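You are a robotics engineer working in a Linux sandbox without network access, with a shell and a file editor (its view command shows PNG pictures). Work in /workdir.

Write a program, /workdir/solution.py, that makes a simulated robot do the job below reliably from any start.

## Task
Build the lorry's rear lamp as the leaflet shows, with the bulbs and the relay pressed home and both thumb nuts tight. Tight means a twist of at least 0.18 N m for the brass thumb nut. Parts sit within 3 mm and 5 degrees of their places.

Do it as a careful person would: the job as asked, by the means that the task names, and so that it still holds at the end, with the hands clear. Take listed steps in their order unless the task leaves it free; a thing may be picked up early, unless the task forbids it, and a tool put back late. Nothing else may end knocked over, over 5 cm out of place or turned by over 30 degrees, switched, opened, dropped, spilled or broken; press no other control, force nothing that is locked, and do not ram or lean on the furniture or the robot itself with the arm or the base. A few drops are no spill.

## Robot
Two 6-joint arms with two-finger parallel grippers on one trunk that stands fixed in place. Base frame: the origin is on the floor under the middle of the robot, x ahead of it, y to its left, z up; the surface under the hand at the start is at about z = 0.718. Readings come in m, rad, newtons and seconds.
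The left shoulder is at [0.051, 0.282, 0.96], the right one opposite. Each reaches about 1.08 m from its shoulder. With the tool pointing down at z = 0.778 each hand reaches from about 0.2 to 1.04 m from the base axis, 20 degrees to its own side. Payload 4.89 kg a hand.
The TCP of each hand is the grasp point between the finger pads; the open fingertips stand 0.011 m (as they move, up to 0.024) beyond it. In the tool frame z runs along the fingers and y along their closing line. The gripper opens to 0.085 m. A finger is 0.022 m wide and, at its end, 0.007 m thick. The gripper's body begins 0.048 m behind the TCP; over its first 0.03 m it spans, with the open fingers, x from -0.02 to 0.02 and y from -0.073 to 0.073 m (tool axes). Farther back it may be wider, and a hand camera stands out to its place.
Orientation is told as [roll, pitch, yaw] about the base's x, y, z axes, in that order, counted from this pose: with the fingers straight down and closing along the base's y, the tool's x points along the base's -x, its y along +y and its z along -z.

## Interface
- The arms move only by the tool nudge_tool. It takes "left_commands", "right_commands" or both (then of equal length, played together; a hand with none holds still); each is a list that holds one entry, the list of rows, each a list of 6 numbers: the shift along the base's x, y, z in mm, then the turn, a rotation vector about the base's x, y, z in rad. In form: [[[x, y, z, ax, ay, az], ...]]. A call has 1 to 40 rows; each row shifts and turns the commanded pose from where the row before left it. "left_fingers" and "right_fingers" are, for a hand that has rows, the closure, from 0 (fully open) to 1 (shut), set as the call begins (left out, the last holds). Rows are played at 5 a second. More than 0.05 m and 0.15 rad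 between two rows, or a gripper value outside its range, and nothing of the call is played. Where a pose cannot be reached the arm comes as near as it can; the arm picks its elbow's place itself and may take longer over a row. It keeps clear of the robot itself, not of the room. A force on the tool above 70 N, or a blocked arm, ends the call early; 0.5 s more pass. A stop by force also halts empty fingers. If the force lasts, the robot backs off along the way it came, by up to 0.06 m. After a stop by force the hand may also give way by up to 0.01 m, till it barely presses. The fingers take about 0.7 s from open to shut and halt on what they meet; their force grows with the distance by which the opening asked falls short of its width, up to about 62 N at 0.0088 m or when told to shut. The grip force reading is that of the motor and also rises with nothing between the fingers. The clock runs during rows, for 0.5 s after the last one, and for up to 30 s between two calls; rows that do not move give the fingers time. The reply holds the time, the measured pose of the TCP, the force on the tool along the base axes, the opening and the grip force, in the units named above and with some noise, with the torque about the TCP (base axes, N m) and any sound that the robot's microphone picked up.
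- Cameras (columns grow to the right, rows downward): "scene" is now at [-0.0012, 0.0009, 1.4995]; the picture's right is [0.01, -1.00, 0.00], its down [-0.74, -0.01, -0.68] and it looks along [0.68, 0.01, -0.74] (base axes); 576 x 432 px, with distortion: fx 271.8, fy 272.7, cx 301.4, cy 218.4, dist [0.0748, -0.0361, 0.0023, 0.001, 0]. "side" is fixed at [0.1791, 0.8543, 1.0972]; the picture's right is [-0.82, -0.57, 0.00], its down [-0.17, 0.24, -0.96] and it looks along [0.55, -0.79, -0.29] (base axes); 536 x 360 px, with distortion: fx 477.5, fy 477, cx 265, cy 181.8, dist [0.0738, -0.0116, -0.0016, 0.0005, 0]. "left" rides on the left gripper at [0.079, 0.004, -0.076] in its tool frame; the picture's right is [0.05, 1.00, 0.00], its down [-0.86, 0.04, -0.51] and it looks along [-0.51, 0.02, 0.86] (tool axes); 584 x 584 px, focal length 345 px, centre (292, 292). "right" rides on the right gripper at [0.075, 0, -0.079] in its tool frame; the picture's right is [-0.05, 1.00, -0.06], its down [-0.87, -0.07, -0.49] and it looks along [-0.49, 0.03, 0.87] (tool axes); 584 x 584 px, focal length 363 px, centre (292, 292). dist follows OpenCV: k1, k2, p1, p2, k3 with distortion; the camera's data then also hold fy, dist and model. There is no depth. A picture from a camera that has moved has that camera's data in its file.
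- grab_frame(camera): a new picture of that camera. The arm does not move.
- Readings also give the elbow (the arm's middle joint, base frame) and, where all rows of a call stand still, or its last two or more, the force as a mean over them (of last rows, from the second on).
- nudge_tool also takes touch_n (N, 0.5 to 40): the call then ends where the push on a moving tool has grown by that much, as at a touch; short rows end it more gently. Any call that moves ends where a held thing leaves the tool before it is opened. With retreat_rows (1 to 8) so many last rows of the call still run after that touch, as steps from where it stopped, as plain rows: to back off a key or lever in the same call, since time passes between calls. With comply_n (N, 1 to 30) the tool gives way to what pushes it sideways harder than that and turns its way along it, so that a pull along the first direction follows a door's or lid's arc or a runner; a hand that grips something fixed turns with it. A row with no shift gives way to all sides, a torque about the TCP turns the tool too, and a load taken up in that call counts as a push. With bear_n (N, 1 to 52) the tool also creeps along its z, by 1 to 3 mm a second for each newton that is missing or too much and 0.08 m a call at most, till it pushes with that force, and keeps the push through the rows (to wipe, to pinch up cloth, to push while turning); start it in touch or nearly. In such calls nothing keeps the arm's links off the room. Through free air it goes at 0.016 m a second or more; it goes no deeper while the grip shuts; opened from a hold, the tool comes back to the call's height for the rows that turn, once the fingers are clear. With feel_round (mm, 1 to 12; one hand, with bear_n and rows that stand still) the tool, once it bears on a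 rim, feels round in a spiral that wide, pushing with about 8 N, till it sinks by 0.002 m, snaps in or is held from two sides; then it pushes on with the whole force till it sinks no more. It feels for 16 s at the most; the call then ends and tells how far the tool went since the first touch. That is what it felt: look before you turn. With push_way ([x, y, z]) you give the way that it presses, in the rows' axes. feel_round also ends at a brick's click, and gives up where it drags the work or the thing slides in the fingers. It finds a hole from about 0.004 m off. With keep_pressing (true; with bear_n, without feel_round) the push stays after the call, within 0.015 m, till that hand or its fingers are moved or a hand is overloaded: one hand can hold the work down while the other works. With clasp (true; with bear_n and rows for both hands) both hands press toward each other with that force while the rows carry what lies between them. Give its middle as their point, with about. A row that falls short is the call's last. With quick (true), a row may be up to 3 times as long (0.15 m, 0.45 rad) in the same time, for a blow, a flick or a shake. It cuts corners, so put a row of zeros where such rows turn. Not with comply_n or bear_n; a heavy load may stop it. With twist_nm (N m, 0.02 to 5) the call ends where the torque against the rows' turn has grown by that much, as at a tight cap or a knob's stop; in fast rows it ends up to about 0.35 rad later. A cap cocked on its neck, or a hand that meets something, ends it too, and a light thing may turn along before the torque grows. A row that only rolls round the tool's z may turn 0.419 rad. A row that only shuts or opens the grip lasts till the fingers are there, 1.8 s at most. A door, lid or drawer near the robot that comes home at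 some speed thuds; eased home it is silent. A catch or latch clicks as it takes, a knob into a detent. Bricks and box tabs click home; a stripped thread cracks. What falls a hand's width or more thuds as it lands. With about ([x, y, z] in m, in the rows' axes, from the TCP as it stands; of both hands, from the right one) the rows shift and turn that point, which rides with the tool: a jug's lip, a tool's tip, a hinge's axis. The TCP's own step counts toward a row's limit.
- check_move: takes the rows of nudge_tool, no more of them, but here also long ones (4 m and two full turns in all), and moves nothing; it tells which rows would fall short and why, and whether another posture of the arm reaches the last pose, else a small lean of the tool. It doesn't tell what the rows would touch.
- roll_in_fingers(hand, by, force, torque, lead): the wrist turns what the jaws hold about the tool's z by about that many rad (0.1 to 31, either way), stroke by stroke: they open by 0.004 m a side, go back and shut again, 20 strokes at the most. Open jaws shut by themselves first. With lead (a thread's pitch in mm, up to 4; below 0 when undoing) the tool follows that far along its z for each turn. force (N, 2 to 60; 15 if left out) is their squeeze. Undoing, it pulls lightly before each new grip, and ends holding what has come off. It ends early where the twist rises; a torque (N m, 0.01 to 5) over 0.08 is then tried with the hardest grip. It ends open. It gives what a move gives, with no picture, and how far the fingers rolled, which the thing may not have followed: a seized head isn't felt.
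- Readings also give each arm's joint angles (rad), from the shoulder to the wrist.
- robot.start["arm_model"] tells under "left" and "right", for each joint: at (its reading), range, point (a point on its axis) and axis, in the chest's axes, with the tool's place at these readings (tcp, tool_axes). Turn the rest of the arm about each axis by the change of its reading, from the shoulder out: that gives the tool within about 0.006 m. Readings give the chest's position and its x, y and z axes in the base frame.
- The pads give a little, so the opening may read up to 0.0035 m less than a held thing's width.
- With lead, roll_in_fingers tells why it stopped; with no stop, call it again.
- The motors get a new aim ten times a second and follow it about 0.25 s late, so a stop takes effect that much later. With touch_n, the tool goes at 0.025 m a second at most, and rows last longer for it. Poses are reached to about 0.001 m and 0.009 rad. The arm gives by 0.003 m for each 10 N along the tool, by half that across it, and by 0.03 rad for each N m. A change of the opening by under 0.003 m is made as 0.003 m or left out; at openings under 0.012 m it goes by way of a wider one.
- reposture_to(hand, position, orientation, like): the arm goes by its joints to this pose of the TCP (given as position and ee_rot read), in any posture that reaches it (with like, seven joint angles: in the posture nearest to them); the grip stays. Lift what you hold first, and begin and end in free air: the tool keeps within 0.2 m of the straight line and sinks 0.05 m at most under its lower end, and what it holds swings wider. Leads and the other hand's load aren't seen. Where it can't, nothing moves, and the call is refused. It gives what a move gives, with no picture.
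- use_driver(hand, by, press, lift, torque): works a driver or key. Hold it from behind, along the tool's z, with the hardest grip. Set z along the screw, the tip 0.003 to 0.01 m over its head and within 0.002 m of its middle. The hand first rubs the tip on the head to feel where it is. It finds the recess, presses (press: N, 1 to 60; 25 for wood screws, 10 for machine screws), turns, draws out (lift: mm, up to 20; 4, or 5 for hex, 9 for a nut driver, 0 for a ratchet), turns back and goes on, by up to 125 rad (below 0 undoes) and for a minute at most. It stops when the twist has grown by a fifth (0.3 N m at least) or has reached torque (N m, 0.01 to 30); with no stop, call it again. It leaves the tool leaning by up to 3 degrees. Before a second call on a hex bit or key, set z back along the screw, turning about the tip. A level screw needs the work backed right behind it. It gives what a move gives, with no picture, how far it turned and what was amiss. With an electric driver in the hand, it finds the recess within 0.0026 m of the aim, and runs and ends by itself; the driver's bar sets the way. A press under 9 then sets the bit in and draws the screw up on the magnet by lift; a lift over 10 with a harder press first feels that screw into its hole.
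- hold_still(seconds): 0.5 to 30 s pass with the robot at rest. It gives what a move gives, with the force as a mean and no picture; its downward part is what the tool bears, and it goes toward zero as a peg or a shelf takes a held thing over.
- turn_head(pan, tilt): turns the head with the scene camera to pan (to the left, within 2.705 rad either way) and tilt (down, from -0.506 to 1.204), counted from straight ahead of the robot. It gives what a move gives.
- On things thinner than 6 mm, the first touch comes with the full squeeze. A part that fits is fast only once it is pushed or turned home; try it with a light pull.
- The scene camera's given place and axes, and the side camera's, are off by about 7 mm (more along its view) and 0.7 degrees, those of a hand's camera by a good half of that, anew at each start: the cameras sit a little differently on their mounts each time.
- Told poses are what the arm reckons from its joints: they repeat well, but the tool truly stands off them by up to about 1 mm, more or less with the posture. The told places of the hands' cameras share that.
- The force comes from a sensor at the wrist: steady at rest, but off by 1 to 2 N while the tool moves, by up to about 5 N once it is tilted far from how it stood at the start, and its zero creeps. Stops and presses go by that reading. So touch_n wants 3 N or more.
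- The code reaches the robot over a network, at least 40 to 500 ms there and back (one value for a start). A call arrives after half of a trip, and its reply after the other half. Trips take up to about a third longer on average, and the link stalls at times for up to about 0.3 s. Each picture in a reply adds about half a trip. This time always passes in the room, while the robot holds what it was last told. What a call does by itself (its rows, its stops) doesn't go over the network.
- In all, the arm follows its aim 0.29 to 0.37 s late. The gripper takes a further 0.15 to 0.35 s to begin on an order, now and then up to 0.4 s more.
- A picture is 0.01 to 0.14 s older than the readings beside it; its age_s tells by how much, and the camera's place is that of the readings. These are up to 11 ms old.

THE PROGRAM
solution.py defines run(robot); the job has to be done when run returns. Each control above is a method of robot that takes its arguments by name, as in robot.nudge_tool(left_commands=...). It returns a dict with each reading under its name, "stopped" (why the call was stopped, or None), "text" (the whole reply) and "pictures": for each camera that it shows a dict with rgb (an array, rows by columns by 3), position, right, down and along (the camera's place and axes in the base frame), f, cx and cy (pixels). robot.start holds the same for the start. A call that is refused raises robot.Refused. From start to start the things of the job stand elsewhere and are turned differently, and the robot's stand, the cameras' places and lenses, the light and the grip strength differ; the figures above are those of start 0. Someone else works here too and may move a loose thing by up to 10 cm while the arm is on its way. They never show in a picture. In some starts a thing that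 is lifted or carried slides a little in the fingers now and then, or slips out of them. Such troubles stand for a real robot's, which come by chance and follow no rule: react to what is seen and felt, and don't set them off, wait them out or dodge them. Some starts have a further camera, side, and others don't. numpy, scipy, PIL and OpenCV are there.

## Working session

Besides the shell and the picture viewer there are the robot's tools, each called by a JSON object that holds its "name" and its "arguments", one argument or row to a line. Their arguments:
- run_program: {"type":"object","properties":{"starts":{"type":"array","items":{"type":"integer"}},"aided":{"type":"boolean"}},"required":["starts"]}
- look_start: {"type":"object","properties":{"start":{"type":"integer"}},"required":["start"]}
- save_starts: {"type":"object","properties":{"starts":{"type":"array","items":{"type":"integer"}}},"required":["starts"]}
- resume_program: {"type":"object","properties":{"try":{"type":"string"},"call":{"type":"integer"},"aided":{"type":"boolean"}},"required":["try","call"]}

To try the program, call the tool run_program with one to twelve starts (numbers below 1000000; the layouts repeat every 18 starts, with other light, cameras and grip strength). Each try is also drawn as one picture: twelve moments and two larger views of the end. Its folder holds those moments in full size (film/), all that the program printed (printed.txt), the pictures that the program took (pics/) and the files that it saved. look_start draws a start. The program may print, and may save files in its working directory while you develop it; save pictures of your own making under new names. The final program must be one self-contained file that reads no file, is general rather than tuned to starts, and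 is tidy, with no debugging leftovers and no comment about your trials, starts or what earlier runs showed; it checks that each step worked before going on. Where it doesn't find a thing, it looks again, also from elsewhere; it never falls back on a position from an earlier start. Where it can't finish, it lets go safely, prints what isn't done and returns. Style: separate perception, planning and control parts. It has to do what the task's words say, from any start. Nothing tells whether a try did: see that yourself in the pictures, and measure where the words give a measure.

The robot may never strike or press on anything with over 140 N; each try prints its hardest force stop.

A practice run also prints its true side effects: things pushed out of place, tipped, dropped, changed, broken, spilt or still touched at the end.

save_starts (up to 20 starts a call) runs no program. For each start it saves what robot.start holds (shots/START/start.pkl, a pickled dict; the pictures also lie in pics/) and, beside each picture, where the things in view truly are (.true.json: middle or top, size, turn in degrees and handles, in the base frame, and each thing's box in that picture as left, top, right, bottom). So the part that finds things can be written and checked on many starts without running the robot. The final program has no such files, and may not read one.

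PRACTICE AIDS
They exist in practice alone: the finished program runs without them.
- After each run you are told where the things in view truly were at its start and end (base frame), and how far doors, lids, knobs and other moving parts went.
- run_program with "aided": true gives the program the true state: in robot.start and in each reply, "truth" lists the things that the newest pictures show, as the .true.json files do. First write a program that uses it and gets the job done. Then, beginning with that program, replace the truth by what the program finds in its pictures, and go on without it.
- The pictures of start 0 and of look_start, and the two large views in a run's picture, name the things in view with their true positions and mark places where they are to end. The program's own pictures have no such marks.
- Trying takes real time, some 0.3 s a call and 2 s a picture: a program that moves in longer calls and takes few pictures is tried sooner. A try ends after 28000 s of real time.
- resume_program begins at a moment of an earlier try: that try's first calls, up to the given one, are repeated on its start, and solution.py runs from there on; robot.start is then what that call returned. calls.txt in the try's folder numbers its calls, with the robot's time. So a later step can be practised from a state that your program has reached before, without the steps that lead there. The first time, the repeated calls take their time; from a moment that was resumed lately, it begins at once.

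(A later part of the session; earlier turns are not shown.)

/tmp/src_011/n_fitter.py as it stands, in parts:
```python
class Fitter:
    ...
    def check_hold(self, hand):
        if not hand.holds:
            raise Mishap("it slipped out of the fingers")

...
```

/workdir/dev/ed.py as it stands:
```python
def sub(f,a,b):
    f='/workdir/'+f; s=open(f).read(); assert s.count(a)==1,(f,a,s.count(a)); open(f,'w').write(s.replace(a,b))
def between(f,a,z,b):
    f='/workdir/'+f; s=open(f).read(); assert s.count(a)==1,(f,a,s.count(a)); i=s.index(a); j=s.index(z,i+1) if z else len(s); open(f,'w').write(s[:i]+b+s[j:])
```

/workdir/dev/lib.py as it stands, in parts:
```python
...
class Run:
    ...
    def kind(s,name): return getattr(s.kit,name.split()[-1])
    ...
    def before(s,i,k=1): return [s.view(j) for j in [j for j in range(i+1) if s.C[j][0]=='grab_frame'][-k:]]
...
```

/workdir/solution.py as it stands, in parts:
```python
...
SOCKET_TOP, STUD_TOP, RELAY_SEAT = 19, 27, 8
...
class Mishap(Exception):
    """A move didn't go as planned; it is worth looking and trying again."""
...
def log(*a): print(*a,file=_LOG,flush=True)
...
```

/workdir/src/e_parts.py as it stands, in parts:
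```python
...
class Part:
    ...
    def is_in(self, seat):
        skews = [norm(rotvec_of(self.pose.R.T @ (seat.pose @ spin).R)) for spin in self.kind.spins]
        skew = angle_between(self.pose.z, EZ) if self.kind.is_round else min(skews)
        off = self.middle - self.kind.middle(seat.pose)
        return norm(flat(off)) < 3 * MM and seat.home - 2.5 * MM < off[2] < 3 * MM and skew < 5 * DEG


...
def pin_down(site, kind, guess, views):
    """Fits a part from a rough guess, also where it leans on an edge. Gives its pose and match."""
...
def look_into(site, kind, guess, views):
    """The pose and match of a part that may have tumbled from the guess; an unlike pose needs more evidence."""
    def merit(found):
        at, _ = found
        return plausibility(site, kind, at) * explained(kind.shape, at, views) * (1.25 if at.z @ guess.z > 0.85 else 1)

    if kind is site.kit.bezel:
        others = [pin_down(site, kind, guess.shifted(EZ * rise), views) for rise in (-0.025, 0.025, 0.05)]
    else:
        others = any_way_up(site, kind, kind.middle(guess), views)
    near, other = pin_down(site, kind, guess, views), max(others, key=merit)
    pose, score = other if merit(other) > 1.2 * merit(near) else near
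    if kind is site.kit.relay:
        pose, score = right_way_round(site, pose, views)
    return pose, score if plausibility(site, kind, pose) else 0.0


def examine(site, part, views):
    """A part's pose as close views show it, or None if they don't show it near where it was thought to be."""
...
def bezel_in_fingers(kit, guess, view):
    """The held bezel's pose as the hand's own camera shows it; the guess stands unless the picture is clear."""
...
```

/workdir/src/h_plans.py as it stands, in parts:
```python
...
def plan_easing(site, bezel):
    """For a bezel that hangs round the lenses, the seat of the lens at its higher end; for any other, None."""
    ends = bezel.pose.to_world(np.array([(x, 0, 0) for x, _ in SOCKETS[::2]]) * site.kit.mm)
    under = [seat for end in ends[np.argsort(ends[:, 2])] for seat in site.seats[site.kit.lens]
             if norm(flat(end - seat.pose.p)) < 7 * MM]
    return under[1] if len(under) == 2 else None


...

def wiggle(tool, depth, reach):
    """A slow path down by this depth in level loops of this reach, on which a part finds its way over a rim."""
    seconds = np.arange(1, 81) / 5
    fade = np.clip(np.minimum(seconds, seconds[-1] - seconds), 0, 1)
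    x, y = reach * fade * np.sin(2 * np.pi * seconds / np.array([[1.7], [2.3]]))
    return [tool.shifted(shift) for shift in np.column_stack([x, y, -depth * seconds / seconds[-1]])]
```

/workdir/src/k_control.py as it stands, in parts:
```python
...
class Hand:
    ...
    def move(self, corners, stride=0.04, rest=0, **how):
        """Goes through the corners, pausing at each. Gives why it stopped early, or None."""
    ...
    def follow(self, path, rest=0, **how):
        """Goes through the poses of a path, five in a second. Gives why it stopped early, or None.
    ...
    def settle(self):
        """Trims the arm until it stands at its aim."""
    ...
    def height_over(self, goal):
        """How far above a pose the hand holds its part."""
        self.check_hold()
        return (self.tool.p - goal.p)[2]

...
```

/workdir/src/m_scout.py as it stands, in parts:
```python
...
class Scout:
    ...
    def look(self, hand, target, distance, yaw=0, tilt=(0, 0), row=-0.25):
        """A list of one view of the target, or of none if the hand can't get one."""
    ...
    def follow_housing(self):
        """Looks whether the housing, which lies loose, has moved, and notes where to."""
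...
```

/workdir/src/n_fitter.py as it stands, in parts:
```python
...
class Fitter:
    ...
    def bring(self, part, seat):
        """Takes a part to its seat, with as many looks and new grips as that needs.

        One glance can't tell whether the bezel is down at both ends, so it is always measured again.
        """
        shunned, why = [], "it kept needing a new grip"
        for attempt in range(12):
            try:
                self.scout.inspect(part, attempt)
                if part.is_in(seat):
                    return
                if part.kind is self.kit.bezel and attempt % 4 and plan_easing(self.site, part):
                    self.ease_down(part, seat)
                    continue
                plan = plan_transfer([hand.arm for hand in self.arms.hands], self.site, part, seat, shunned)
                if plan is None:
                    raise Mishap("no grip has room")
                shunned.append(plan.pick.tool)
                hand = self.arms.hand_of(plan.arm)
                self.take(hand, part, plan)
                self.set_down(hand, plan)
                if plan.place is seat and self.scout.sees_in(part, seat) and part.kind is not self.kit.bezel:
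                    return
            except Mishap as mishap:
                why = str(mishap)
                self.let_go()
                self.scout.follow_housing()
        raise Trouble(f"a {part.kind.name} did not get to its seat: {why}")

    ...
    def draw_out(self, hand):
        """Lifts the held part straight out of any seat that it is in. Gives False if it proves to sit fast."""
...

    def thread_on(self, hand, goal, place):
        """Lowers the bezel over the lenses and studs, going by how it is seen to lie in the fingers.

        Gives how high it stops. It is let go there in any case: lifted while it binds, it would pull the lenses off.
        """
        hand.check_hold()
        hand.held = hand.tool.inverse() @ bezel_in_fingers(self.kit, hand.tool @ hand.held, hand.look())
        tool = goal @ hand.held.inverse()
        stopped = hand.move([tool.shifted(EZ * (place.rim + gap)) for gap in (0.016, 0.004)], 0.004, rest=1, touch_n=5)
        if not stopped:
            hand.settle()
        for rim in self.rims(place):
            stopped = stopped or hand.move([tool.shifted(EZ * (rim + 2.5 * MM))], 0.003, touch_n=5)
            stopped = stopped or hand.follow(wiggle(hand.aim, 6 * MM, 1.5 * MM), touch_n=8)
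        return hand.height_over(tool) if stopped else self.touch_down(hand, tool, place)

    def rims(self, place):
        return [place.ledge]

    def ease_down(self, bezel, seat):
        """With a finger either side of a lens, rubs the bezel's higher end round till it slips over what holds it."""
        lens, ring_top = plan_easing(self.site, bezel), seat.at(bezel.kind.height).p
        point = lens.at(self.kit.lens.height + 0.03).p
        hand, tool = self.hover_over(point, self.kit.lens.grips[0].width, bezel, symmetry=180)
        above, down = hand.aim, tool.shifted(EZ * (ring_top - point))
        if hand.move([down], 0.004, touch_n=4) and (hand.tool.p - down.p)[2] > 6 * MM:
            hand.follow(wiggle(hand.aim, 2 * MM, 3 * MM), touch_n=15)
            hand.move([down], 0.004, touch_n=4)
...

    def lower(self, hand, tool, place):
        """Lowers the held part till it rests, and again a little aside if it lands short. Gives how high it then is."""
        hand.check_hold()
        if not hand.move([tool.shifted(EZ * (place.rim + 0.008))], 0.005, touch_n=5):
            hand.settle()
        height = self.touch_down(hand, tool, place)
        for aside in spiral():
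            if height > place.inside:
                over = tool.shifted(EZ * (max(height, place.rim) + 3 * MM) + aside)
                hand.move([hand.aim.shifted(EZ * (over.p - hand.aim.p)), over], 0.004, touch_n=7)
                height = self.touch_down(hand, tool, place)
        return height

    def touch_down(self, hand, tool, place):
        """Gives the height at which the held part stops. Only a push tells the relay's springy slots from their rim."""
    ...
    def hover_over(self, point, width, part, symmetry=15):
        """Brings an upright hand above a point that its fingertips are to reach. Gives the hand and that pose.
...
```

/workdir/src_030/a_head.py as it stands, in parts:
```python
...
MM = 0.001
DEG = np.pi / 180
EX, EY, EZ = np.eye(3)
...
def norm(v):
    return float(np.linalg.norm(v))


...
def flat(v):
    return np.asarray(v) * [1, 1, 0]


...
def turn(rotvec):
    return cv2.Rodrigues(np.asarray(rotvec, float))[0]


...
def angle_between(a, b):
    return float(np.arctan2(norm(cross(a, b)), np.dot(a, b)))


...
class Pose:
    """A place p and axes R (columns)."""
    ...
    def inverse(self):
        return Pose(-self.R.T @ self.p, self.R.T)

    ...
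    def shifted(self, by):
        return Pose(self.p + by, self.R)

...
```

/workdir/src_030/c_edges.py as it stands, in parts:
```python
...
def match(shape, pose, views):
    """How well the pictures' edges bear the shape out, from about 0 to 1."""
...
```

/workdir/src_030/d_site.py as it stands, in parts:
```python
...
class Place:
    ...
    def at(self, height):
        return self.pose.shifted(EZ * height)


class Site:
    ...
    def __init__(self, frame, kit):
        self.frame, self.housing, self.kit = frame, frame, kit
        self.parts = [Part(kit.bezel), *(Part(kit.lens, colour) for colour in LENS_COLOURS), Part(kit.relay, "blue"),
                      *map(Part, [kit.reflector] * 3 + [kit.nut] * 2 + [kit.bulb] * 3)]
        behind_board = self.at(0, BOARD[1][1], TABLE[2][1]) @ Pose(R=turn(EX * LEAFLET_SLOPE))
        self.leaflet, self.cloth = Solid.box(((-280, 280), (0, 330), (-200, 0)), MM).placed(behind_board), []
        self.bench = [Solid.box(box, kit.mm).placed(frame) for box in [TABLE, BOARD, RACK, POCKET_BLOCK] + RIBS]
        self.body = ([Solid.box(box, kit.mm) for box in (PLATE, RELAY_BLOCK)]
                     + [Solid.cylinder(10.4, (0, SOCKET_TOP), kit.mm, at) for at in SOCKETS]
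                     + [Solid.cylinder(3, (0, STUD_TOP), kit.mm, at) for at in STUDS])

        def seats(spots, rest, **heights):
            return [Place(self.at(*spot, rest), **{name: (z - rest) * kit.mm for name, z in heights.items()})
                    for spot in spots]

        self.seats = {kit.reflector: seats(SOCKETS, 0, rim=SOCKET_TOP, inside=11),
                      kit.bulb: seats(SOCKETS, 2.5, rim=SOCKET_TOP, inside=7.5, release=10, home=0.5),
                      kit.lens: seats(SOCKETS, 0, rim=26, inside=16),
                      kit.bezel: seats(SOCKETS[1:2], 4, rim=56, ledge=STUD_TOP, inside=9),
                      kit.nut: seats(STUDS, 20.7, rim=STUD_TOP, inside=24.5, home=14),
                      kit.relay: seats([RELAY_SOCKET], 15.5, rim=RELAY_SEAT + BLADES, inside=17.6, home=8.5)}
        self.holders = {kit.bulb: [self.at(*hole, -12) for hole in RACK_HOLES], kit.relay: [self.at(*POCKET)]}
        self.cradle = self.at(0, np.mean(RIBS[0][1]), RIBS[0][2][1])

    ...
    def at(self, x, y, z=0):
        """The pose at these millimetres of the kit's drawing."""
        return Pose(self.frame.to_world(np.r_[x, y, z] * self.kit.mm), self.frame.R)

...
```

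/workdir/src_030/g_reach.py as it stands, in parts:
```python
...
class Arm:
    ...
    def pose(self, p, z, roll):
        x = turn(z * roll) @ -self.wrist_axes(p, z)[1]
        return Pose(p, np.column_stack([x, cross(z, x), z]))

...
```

```bash
cd /workdir; cat > /tmp/e.py <<'E'
exec(open('/workdir/dev/ed.py').read())
sub('src/e_parts.py','''        others = [pin_down(site, kind, guess.shifted(EZ * rise), views) for rise in (-0.025, 0.025, 0.05)]
''','''        others = [pin_down(site, kind, guess @ Pose(EZ * rise * MM, turn(EX * roll * DEG)), views)
                  for rise, roll in ((-25, 0), (25, 0), (50, 0), (37, -18), (37, 18))]
''')
between('src/n_fitter.py','    def thread_on(','    def lower(','''    def thread_on(self, hand, goal, place):
        """Lowers the bezel over the lenses and studs, going by how it is seen to lie in the fingers.

        Gives how high it stops. It is let go there in any case: lifted while it binds, it would pull the lenses off.
        """
        hand.check_hold()
        hand.held = hand.tool.inverse() @ bezel_in_fingers(self.kit, hand.tool @ hand.held, hand.look())
        tool = goal @ hand.held.inverse()
        if not hand.move([tool.shifted(EZ * (place.rim + gap)) for gap in (0.016, 0.004)], 0.004, rest=1, touch_n=5):
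            hand.settle()
            self.touch_down(hand, tool, place)
        return hand.height_over(tool)

    def ease_down(self, bezel, seat):
        """With a finger either side of a lens, rubs the bezel's higher end round till it slips over what holds it."""
        lens, ring_top = plan_easing(self.site, bezel), seat.at(bezel.kind.height).p
        point = lens.at(self.kit.lens.height + 0.03).p
        hand, tool = self.hover_over(point, self.kit.lens.grips[0].width, bezel, symmetry=180)
        above, down = hand.aim, tool.shifted(EZ * (ring_top - point))
        if hand.move([down], 0.004, touch_n=4) and (hand.tool.p - down.p)[2] > 6 * MM:
            hand.follow(rubbing(hand.aim), touch_n=15)
            hand.move([down], 0.004, touch_n=4)
        hand.move([above], 0.012, rest=1)
        self.scout.follow_housing()
        bezel.pose = seat.pose

''')
sub('src/n_fitter.py','if part.kind is self.kit.bezel and attempt % 4 and','if seat.ledge and attempt % 4 and')
between('src/h_plans.py','def wiggle(',None,'''def rubbing(tool):
    """A path of small level loops that sinks slowly."""
    seconds = np.arange(1, 81) / 5
    fade = np.clip(np.minimum(seconds, seconds[-1] - seconds), 0, 1)
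    x, y = 3 * MM * fade * np.sin(2 * np.pi * seconds / np.array([[1.7], [2.3]]))
    return [tool.shifted(shift) for shift in np.column_stack([x, y, -2 * MM * seconds / seconds[-1]])]
''')
sub('src/d_site.py','self.cradle = self.at(0, np.mean','self.cradle = self.at(20, np.mean')
E
python3 /tmp/e.py; grep -n "ledge" src/*.py | cut -c1-170
cat > dev/bz7.py <<'E'
exec(open('/workdir/dev/lib.py').read())
import time
for s in sys.argv[1:]:
    R=Run('036_start'+s); site=R.site; kit=site.kit; bz=site.parts[0]; seat=site.seats[kit.bezel][0]; last=None; n=0
    for p,st in zip(site.parts[1:4],site.seats[kit.lens]): p.pose=st.pose; p.seat=st
    for w,i,k in R.K:
        if w=='examine' and k['kind']=='bezel' and norm(flat(k['guess'][0]-seat.pose.p))<0.01:
            V=R.before(i,2)[::-1]; t=[t for t in V[0].truth if 'bezel' in t['name']]
            if not t: continue
            t=t[0]; hung=t['foot_top_z'][1]-seat.pose.p[2]>0.015
            if not hung and n>1: continue
            n+=not hung
            bz.pose=seat.pose; t0=time.time(); P=examine(site,bz,V); dt=time.time()-t0
            if P is None: print(s,i,'None','T',t['tilt']); continue
            bz.pose=P; print(s,i,'T',t['tilt'],'t%.0f'%(angle_between(P.z,EZ)/DEG),'err',((bz.middle-t['centre'])*1000).round(1),'s%.2f'%match(kit.bezel.shape,P,V),'hung',hung,'in',bz.is_in(seat),'ease',bool(plan_easing(site,bz)),'%.1fs'%dt)
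E
(python3 dev/bz7.py 70 96 205 213 > /tmp/a.txt & python3 dev/bz7.py 218 216 200 62 > /tmp/b.txt; wait); cat /tmp/a.txt /tmp/b.txt
```

```text
src/d_site.py:91:    The bezel meets a second rim at `ledge`.
src/d_site.py:94:    def __init__(self, pose, rim=0.01, inside=0.05, release=0.0, home=0.0, ledge=None):
src/d_site.py:95:        self.pose, self.rim, self.inside, self.release, self.home, self.ledge = pose, rim, inside, release, home, ledge
src/d_site.py:122:                      kit.bezel: seats(SOCKETS[1:2], 4, rim=56, ledge=STUD_TOP, inside=9),
src/n_fitter.py:27:                if seat.ledge and attempt % 4 and plan_easing(self.site, part):
src/n_fitter.py:74:            height = self.thread_on(hand, goal, place) if place.ledge else self.lower(hand, tool, place)
src/n_fitter.py:75:            if not (place.ledge or -4 * MM < height < place.inside) and self.draw_out(hand):
70 275 T 0 t0 err [ 0.9  1.2 -0. ] s0.38 hung False in True ease True 27.7s
70 279 T 0 t0 err [ 0.8  1.1 -0. ] s0.41 hung False in True ease True 26.5s
70 681 T 19 t19 err [-0.1  0.7  0.9] s0.34 hung True in False ease True 23.2s
70 691 T 19 t19 err [0.2 1.1 0.9] s0.31 hung True in False ease True 29.8s
70 739 T 19 t19 err [-0.   1.   1.4] s0.36 hung True in False ease True 19.2s
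96 254 T 0 t0 err [-0.   0.2  0. ] s0.39 hung False in True ease True 22.9s
96 258 T 0 t0 err [-0.1  0.   0. ] s0.40 hung False in True ease True 28.4s
96 454 T 5 t6 err [-0.3 -0.  -0.2] s0.38 hung True in False ease True 26.6s
96 528 T 0 t2 err [-0.3 -1.  -0.4] s0.38 hung True in False ease True 21.4s
205 245 T 0 t0 err [ 1.2 -0.2 -0.8] s0.38 hung False in True ease True 25.4s
205 249 T 0 t0 err [ 0.8 -0.2 -0.8] s0.36 hung False in True ease True 27.6s
205 432 T 5 t4 err [ 1.2  0.  -0.5] s0.35 hung True in False ease True 22.4s
213 266 T 0 t0 err [ 0.1 -0.3 -1.1] s0.39 hung False in True ease True 33.6s
213 270 T 0 t0 err [ 0.2 -0.2 -1.1] s0.43 hung False in True ease True 33.0s
213 454 T 4 t4 err [ 0.2 -0.2 -1.2] s0.37 hung True in False ease True 18.1s
218 265 T 0 t0 err [-0.4 -0.2 -1.2] s0.33 hung False in True ease True 25.4s
218 269 T 0 t0 err [-0.7 -0.1 -1.2] s0.35 hung False in True ease True 25.8s
218 462 T 4 t5 err [-0.8  0.4 -0.7] s0.37 hung True in False ease True 28.9s
218 539 T 15 t15 err [-0.4  0.2 -0.3] s0.38 hung True in False ease True 24.4s
218 549 T 15 t15 err [-0.2  0.2  0.5] s0.38 hung True in False ease True 29.1s
216 264 T 0 t0 err [ 1.  -0.4 -1.1] s0.38 hung False in True ease True 28.7s
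216 268 T 0 t0 err [ 0.6 -0.5 -1.1] s0.39 hung False in True ease True 28.2s
216 462 T 17 t17 err [ 1.1 -0.2 -0.3] s0.37 hung True in False ease True 28.9s
200 251 T 0 t0 err [-0.5 -0.5 -1.7] s0.38 hung False in True ease True 28.0s
200 255 T 0 t0 err [-0.5 -0.4 -1.7] s0.40 hung False in True ease True 27.1s
200 432 T 5 t5 err [ 0.2 -0.5 -1.4] s0.33 hung True in False ease True 32.8s
62 262 T 0 t0 err [ 0.4  0.8 -1.3] s0.37 hung False in True ease True 24.7s
62 266 T 0 t0 err [ 0.2  0.9 -1.3] s0.39 hung False in True ease True 22.1s
62 478 T 4 t6 err [-0.5 -0.1 -0.5] s0.36 hung True in False ease True 24.5s
```

```bash
cd /workdir; cat > /tmp/e.py <<'E'
exec(open('/workdir/dev/ed.py').read())
sub('src/d_site.py','''    The bezel meets a second rim at `ledge`.
''','')
sub('src/d_site.py',', home=0.0, ledge=None):',', home=0.0):')
sub('src/d_site.py','self.home, self.ledge = pose, rim, inside, release, home, ledge','self.home = pose, rim, inside, release, home')
sub('src/d_site.py','rim=56, ledge=STUD_TOP, inside=9)','rim=56)')
sub('src/n_fitter.py','if seat.ledge and attempt % 4 and','if seat in self.site.seats[self.kit.bezel] and attempt % 4 and')
sub('src/n_fitter.py','''            height = self.thread_on(hand, goal, place) if place.ledge else self.lower(hand, tool, place)
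            if not (place.ledge or -4 * MM < height < place.inside) and self.draw_out(hand):
                raise Mishap("it would not go in")
''','''            if place in self.site.seats[self.kit.bezel]:
                height = self.thread_on(hand, goal, place)
            else:
                height = self.lower(hand, tool, place)
                if not -4 * MM < height < place.inside and self.draw_out(hand):
                    raise Mishap("it would not go in")
''')
sub('src/n_fitter.py','''        One glance can't tell whether the bezel is down at both ends, so it is always measured again.
''','''        One glance can't tell whether the bezel is down at both ends, so it is always measured again.
        Where it hangs on the lenses or a stud, it is eased down a few times before it is gripped anew.
''')
E
python3 /tmp/e.py; sh dev/mk.sh; (timeout 280 python3 dev/fake.py 3 0.0 2>&1 | tail -3) & (timeout 500 python3 dev/fake.py 5 0.02 2>&1 | tail -3); wait; sh dev/mk.sh final; awk 'length>120{print FILENAME": "FNR}' solution.py; wc -l solution.py
python3 - <<'E'
import re,ast,collections
s=open('/workdir/solution.py').read(); t=ast.parse(s); c=collections.Counter(re.findall(r'\w+',s))
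names=[n.name for n in ast.walk(t) if isinstance(n,(ast.FunctionDef,ast.ClassDef))]+[n.id for n in ast.walk(t) if isinstance(n,ast.Name) and isinstance(n.ctx,ast.Store)]+[n.attr for n in ast.walk(t) if isinstance(n,ast.Attribute) and isinstance(n.ctx,ast.Store)]
print([n for n in set(names) if c[n]<2])
E
sed -n '/def bring/,/def touch_down/p' src/n_fitter.py | sed -n '1,30p;52,118p'
```

```text
The lamp is built.
time 762.4 pics 145
The lamp is built.
time 978.7999999999997 pics 187
2011 solution.py
['run', '__matmul__']
    def bring(self, part, seat):
        """Takes a part to its seat, with as many looks and new grips as that needs.

        One glance can't tell whether the bezel is down at both ends, so it is always measured again.
        Where it hangs on the lenses or a stud, it is eased down a few times before it is gripped anew.
        """
        shunned, why = [], "it kept needing a new grip"
        for attempt in range(12):
            try:
                self.scout.inspect(part, attempt)
                if part.is_in(seat):
                    return
                if seat in self.site.seats[self.kit.bezel] and attempt % 4 and plan_easing(self.site, part):
                    self.ease_down(part, seat)
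                    continue
                plan = plan_transfer([hand.arm for hand in self.arms.hands], self.site, part, seat, shunned)
                if plan is None:
                    raise Mishap("no grip has room")
                shunned.append(plan.pick.tool)
                hand = self.arms.hand_of(plan.arm)
                self.take(hand, part, plan)
                self.set_down(hand, plan)
                if plan.place is seat and self.scout.sees_in(part, seat) and part.kind is not self.kit.bezel:
                    return
            except Mishap as mishap:
                why = str(mishap)
                self.let_go()
                self.scout.follow_housing()
        raise Trouble(f"a {part.kind.name} did not get to its seat: {why}")


    def set_down(self, hand, plan):
        """Sets the held part in its place and lets go. What sits fast in a seat stays there."""
        place = plan.place
        goal = plan.put.tool.shifted(-EZ * place.release) @ plan.grip.pose.inverse()
        tool = goal @ hand.held.inverse()
        if self.draw_out(hand):
            self.arms.travel(hand, tool.shifted(EZ * (place.rim + 0.016)), self.site.obstacles(hand.part))
            if place in self.site.seats[self.kit.bezel]:
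                height = self.thread_on(hand, goal, place)
            else:
                height = self.lower(hand, tool, place)
                if not -4 * MM < height < place.inside and self.draw_out(hand):
                    raise Mishap("it would not go in")
            hand.shift(EZ * max(place.release - height, 0.5 * MM), stride=0.005)
        self.release(hand, plan.put.opening, place.release)

    def draw_out(self, hand):
        """Lifts the held part straight out of any seat that it is in. Gives False if it proves to sit fast."""
        start, foot = hand.aim, (hand.aim @ hand.held).p
        for seat in self.site.seats[hand.part.kind]:
            way = seat.at(seat.rim + 0.016).p - foot
            if norm(flat(way)) < 0.012 and way[2] > 0 and hand.shift(EZ * way, stride=0.005, touch_n=7) and hand.holds:
                hand.move([start], 0.005, rest=1)
                return False
        return True

    def thread_on(self, hand, goal, place):
        """Lowers the bezel over the lenses and studs, going by how it is seen to lie in the fingers.

        Gives how high it stops. It is let go there in any case: lifted while it binds, it would pull the lenses off.
        """
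        hand.check_hold()
        hand.held = hand.tool.inverse() @ bezel_in_fingers(self.kit, hand.tool @ hand.held, hand.look())
        tool = goal @ hand.held.inverse()
        if not hand.move([tool.shifted(EZ * (place.rim + gap)) for gap in (0.016, 0.004)], 0.004, rest=1, touch_n=5):
            hand.settle()
            self.touch_down(hand, tool, place)
        return hand.height_over(tool)

    def ease_down(self, bezel, seat):
        """With a finger either side of a lens, rubs the bezel's higher end round till it slips over what holds it."""
        lens, ring_top = plan_easing(self.site, bezel), seat.at(bezel.kind.height).p
        point = lens.at(self.kit.lens.height + 0.03).p
        hand, tool = self.hover_over(point, self.kit.lens.grips[0].width, bezel, symmetry=180)
        above, down = hand.aim, tool.shifted(EZ * (ring_top - point))
        if hand.move([down], 0.004, touch_n=4) and (hand.tool.p - down.p)[2] > 6 * MM:
            hand.follow(rubbing(hand.aim), touch_n=15)
            hand.move([down], 0.004, touch_n=4)
        hand.move([above], 0.012, rest=1)
        self.scout.follow_housing()
        bezel.pose = seat.pose

    def lower(self, hand, tool, place):
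        """Lowers the held part till it rests, and again a little aside if it lands short. Gives how high it then is."""
        hand.check_hold()
        if not hand.move([tool.shifted(EZ * (place.rim + 0.008))], 0.005, touch_n=5):
            hand.settle()
        height = self.touch_down(hand, tool, place)
        for aside in spiral():
            if height > place.inside:
                over = tool.shifted(EZ * (max(height, place.rim) + 3 * MM) + aside)
                hand.move([hand.aim.shifted(EZ * (over.p - hand.aim.p)), over], 0.004, touch_n=7)
                height = self.touch_down(hand, tool, place)
        return height

    def touch_down(self, hand, tool, place):
```

```bash
cd /workdir; rm -rf src_037; cp -r src src_037; tail -5 solution.py; grep -c "log(" solution.py; grep -n "open(" solution.py
```

```text
            fitter.let_go()
    if arms.working:
        arms.park(arms.working)
    to_do = [name for name, *_ in steps_left(fitter.site)] if fitter else ["the whole lamp"]
    print("Not done: " + ", ".join(to_do) + "." if to_do else "The lamp is built.")
2
```

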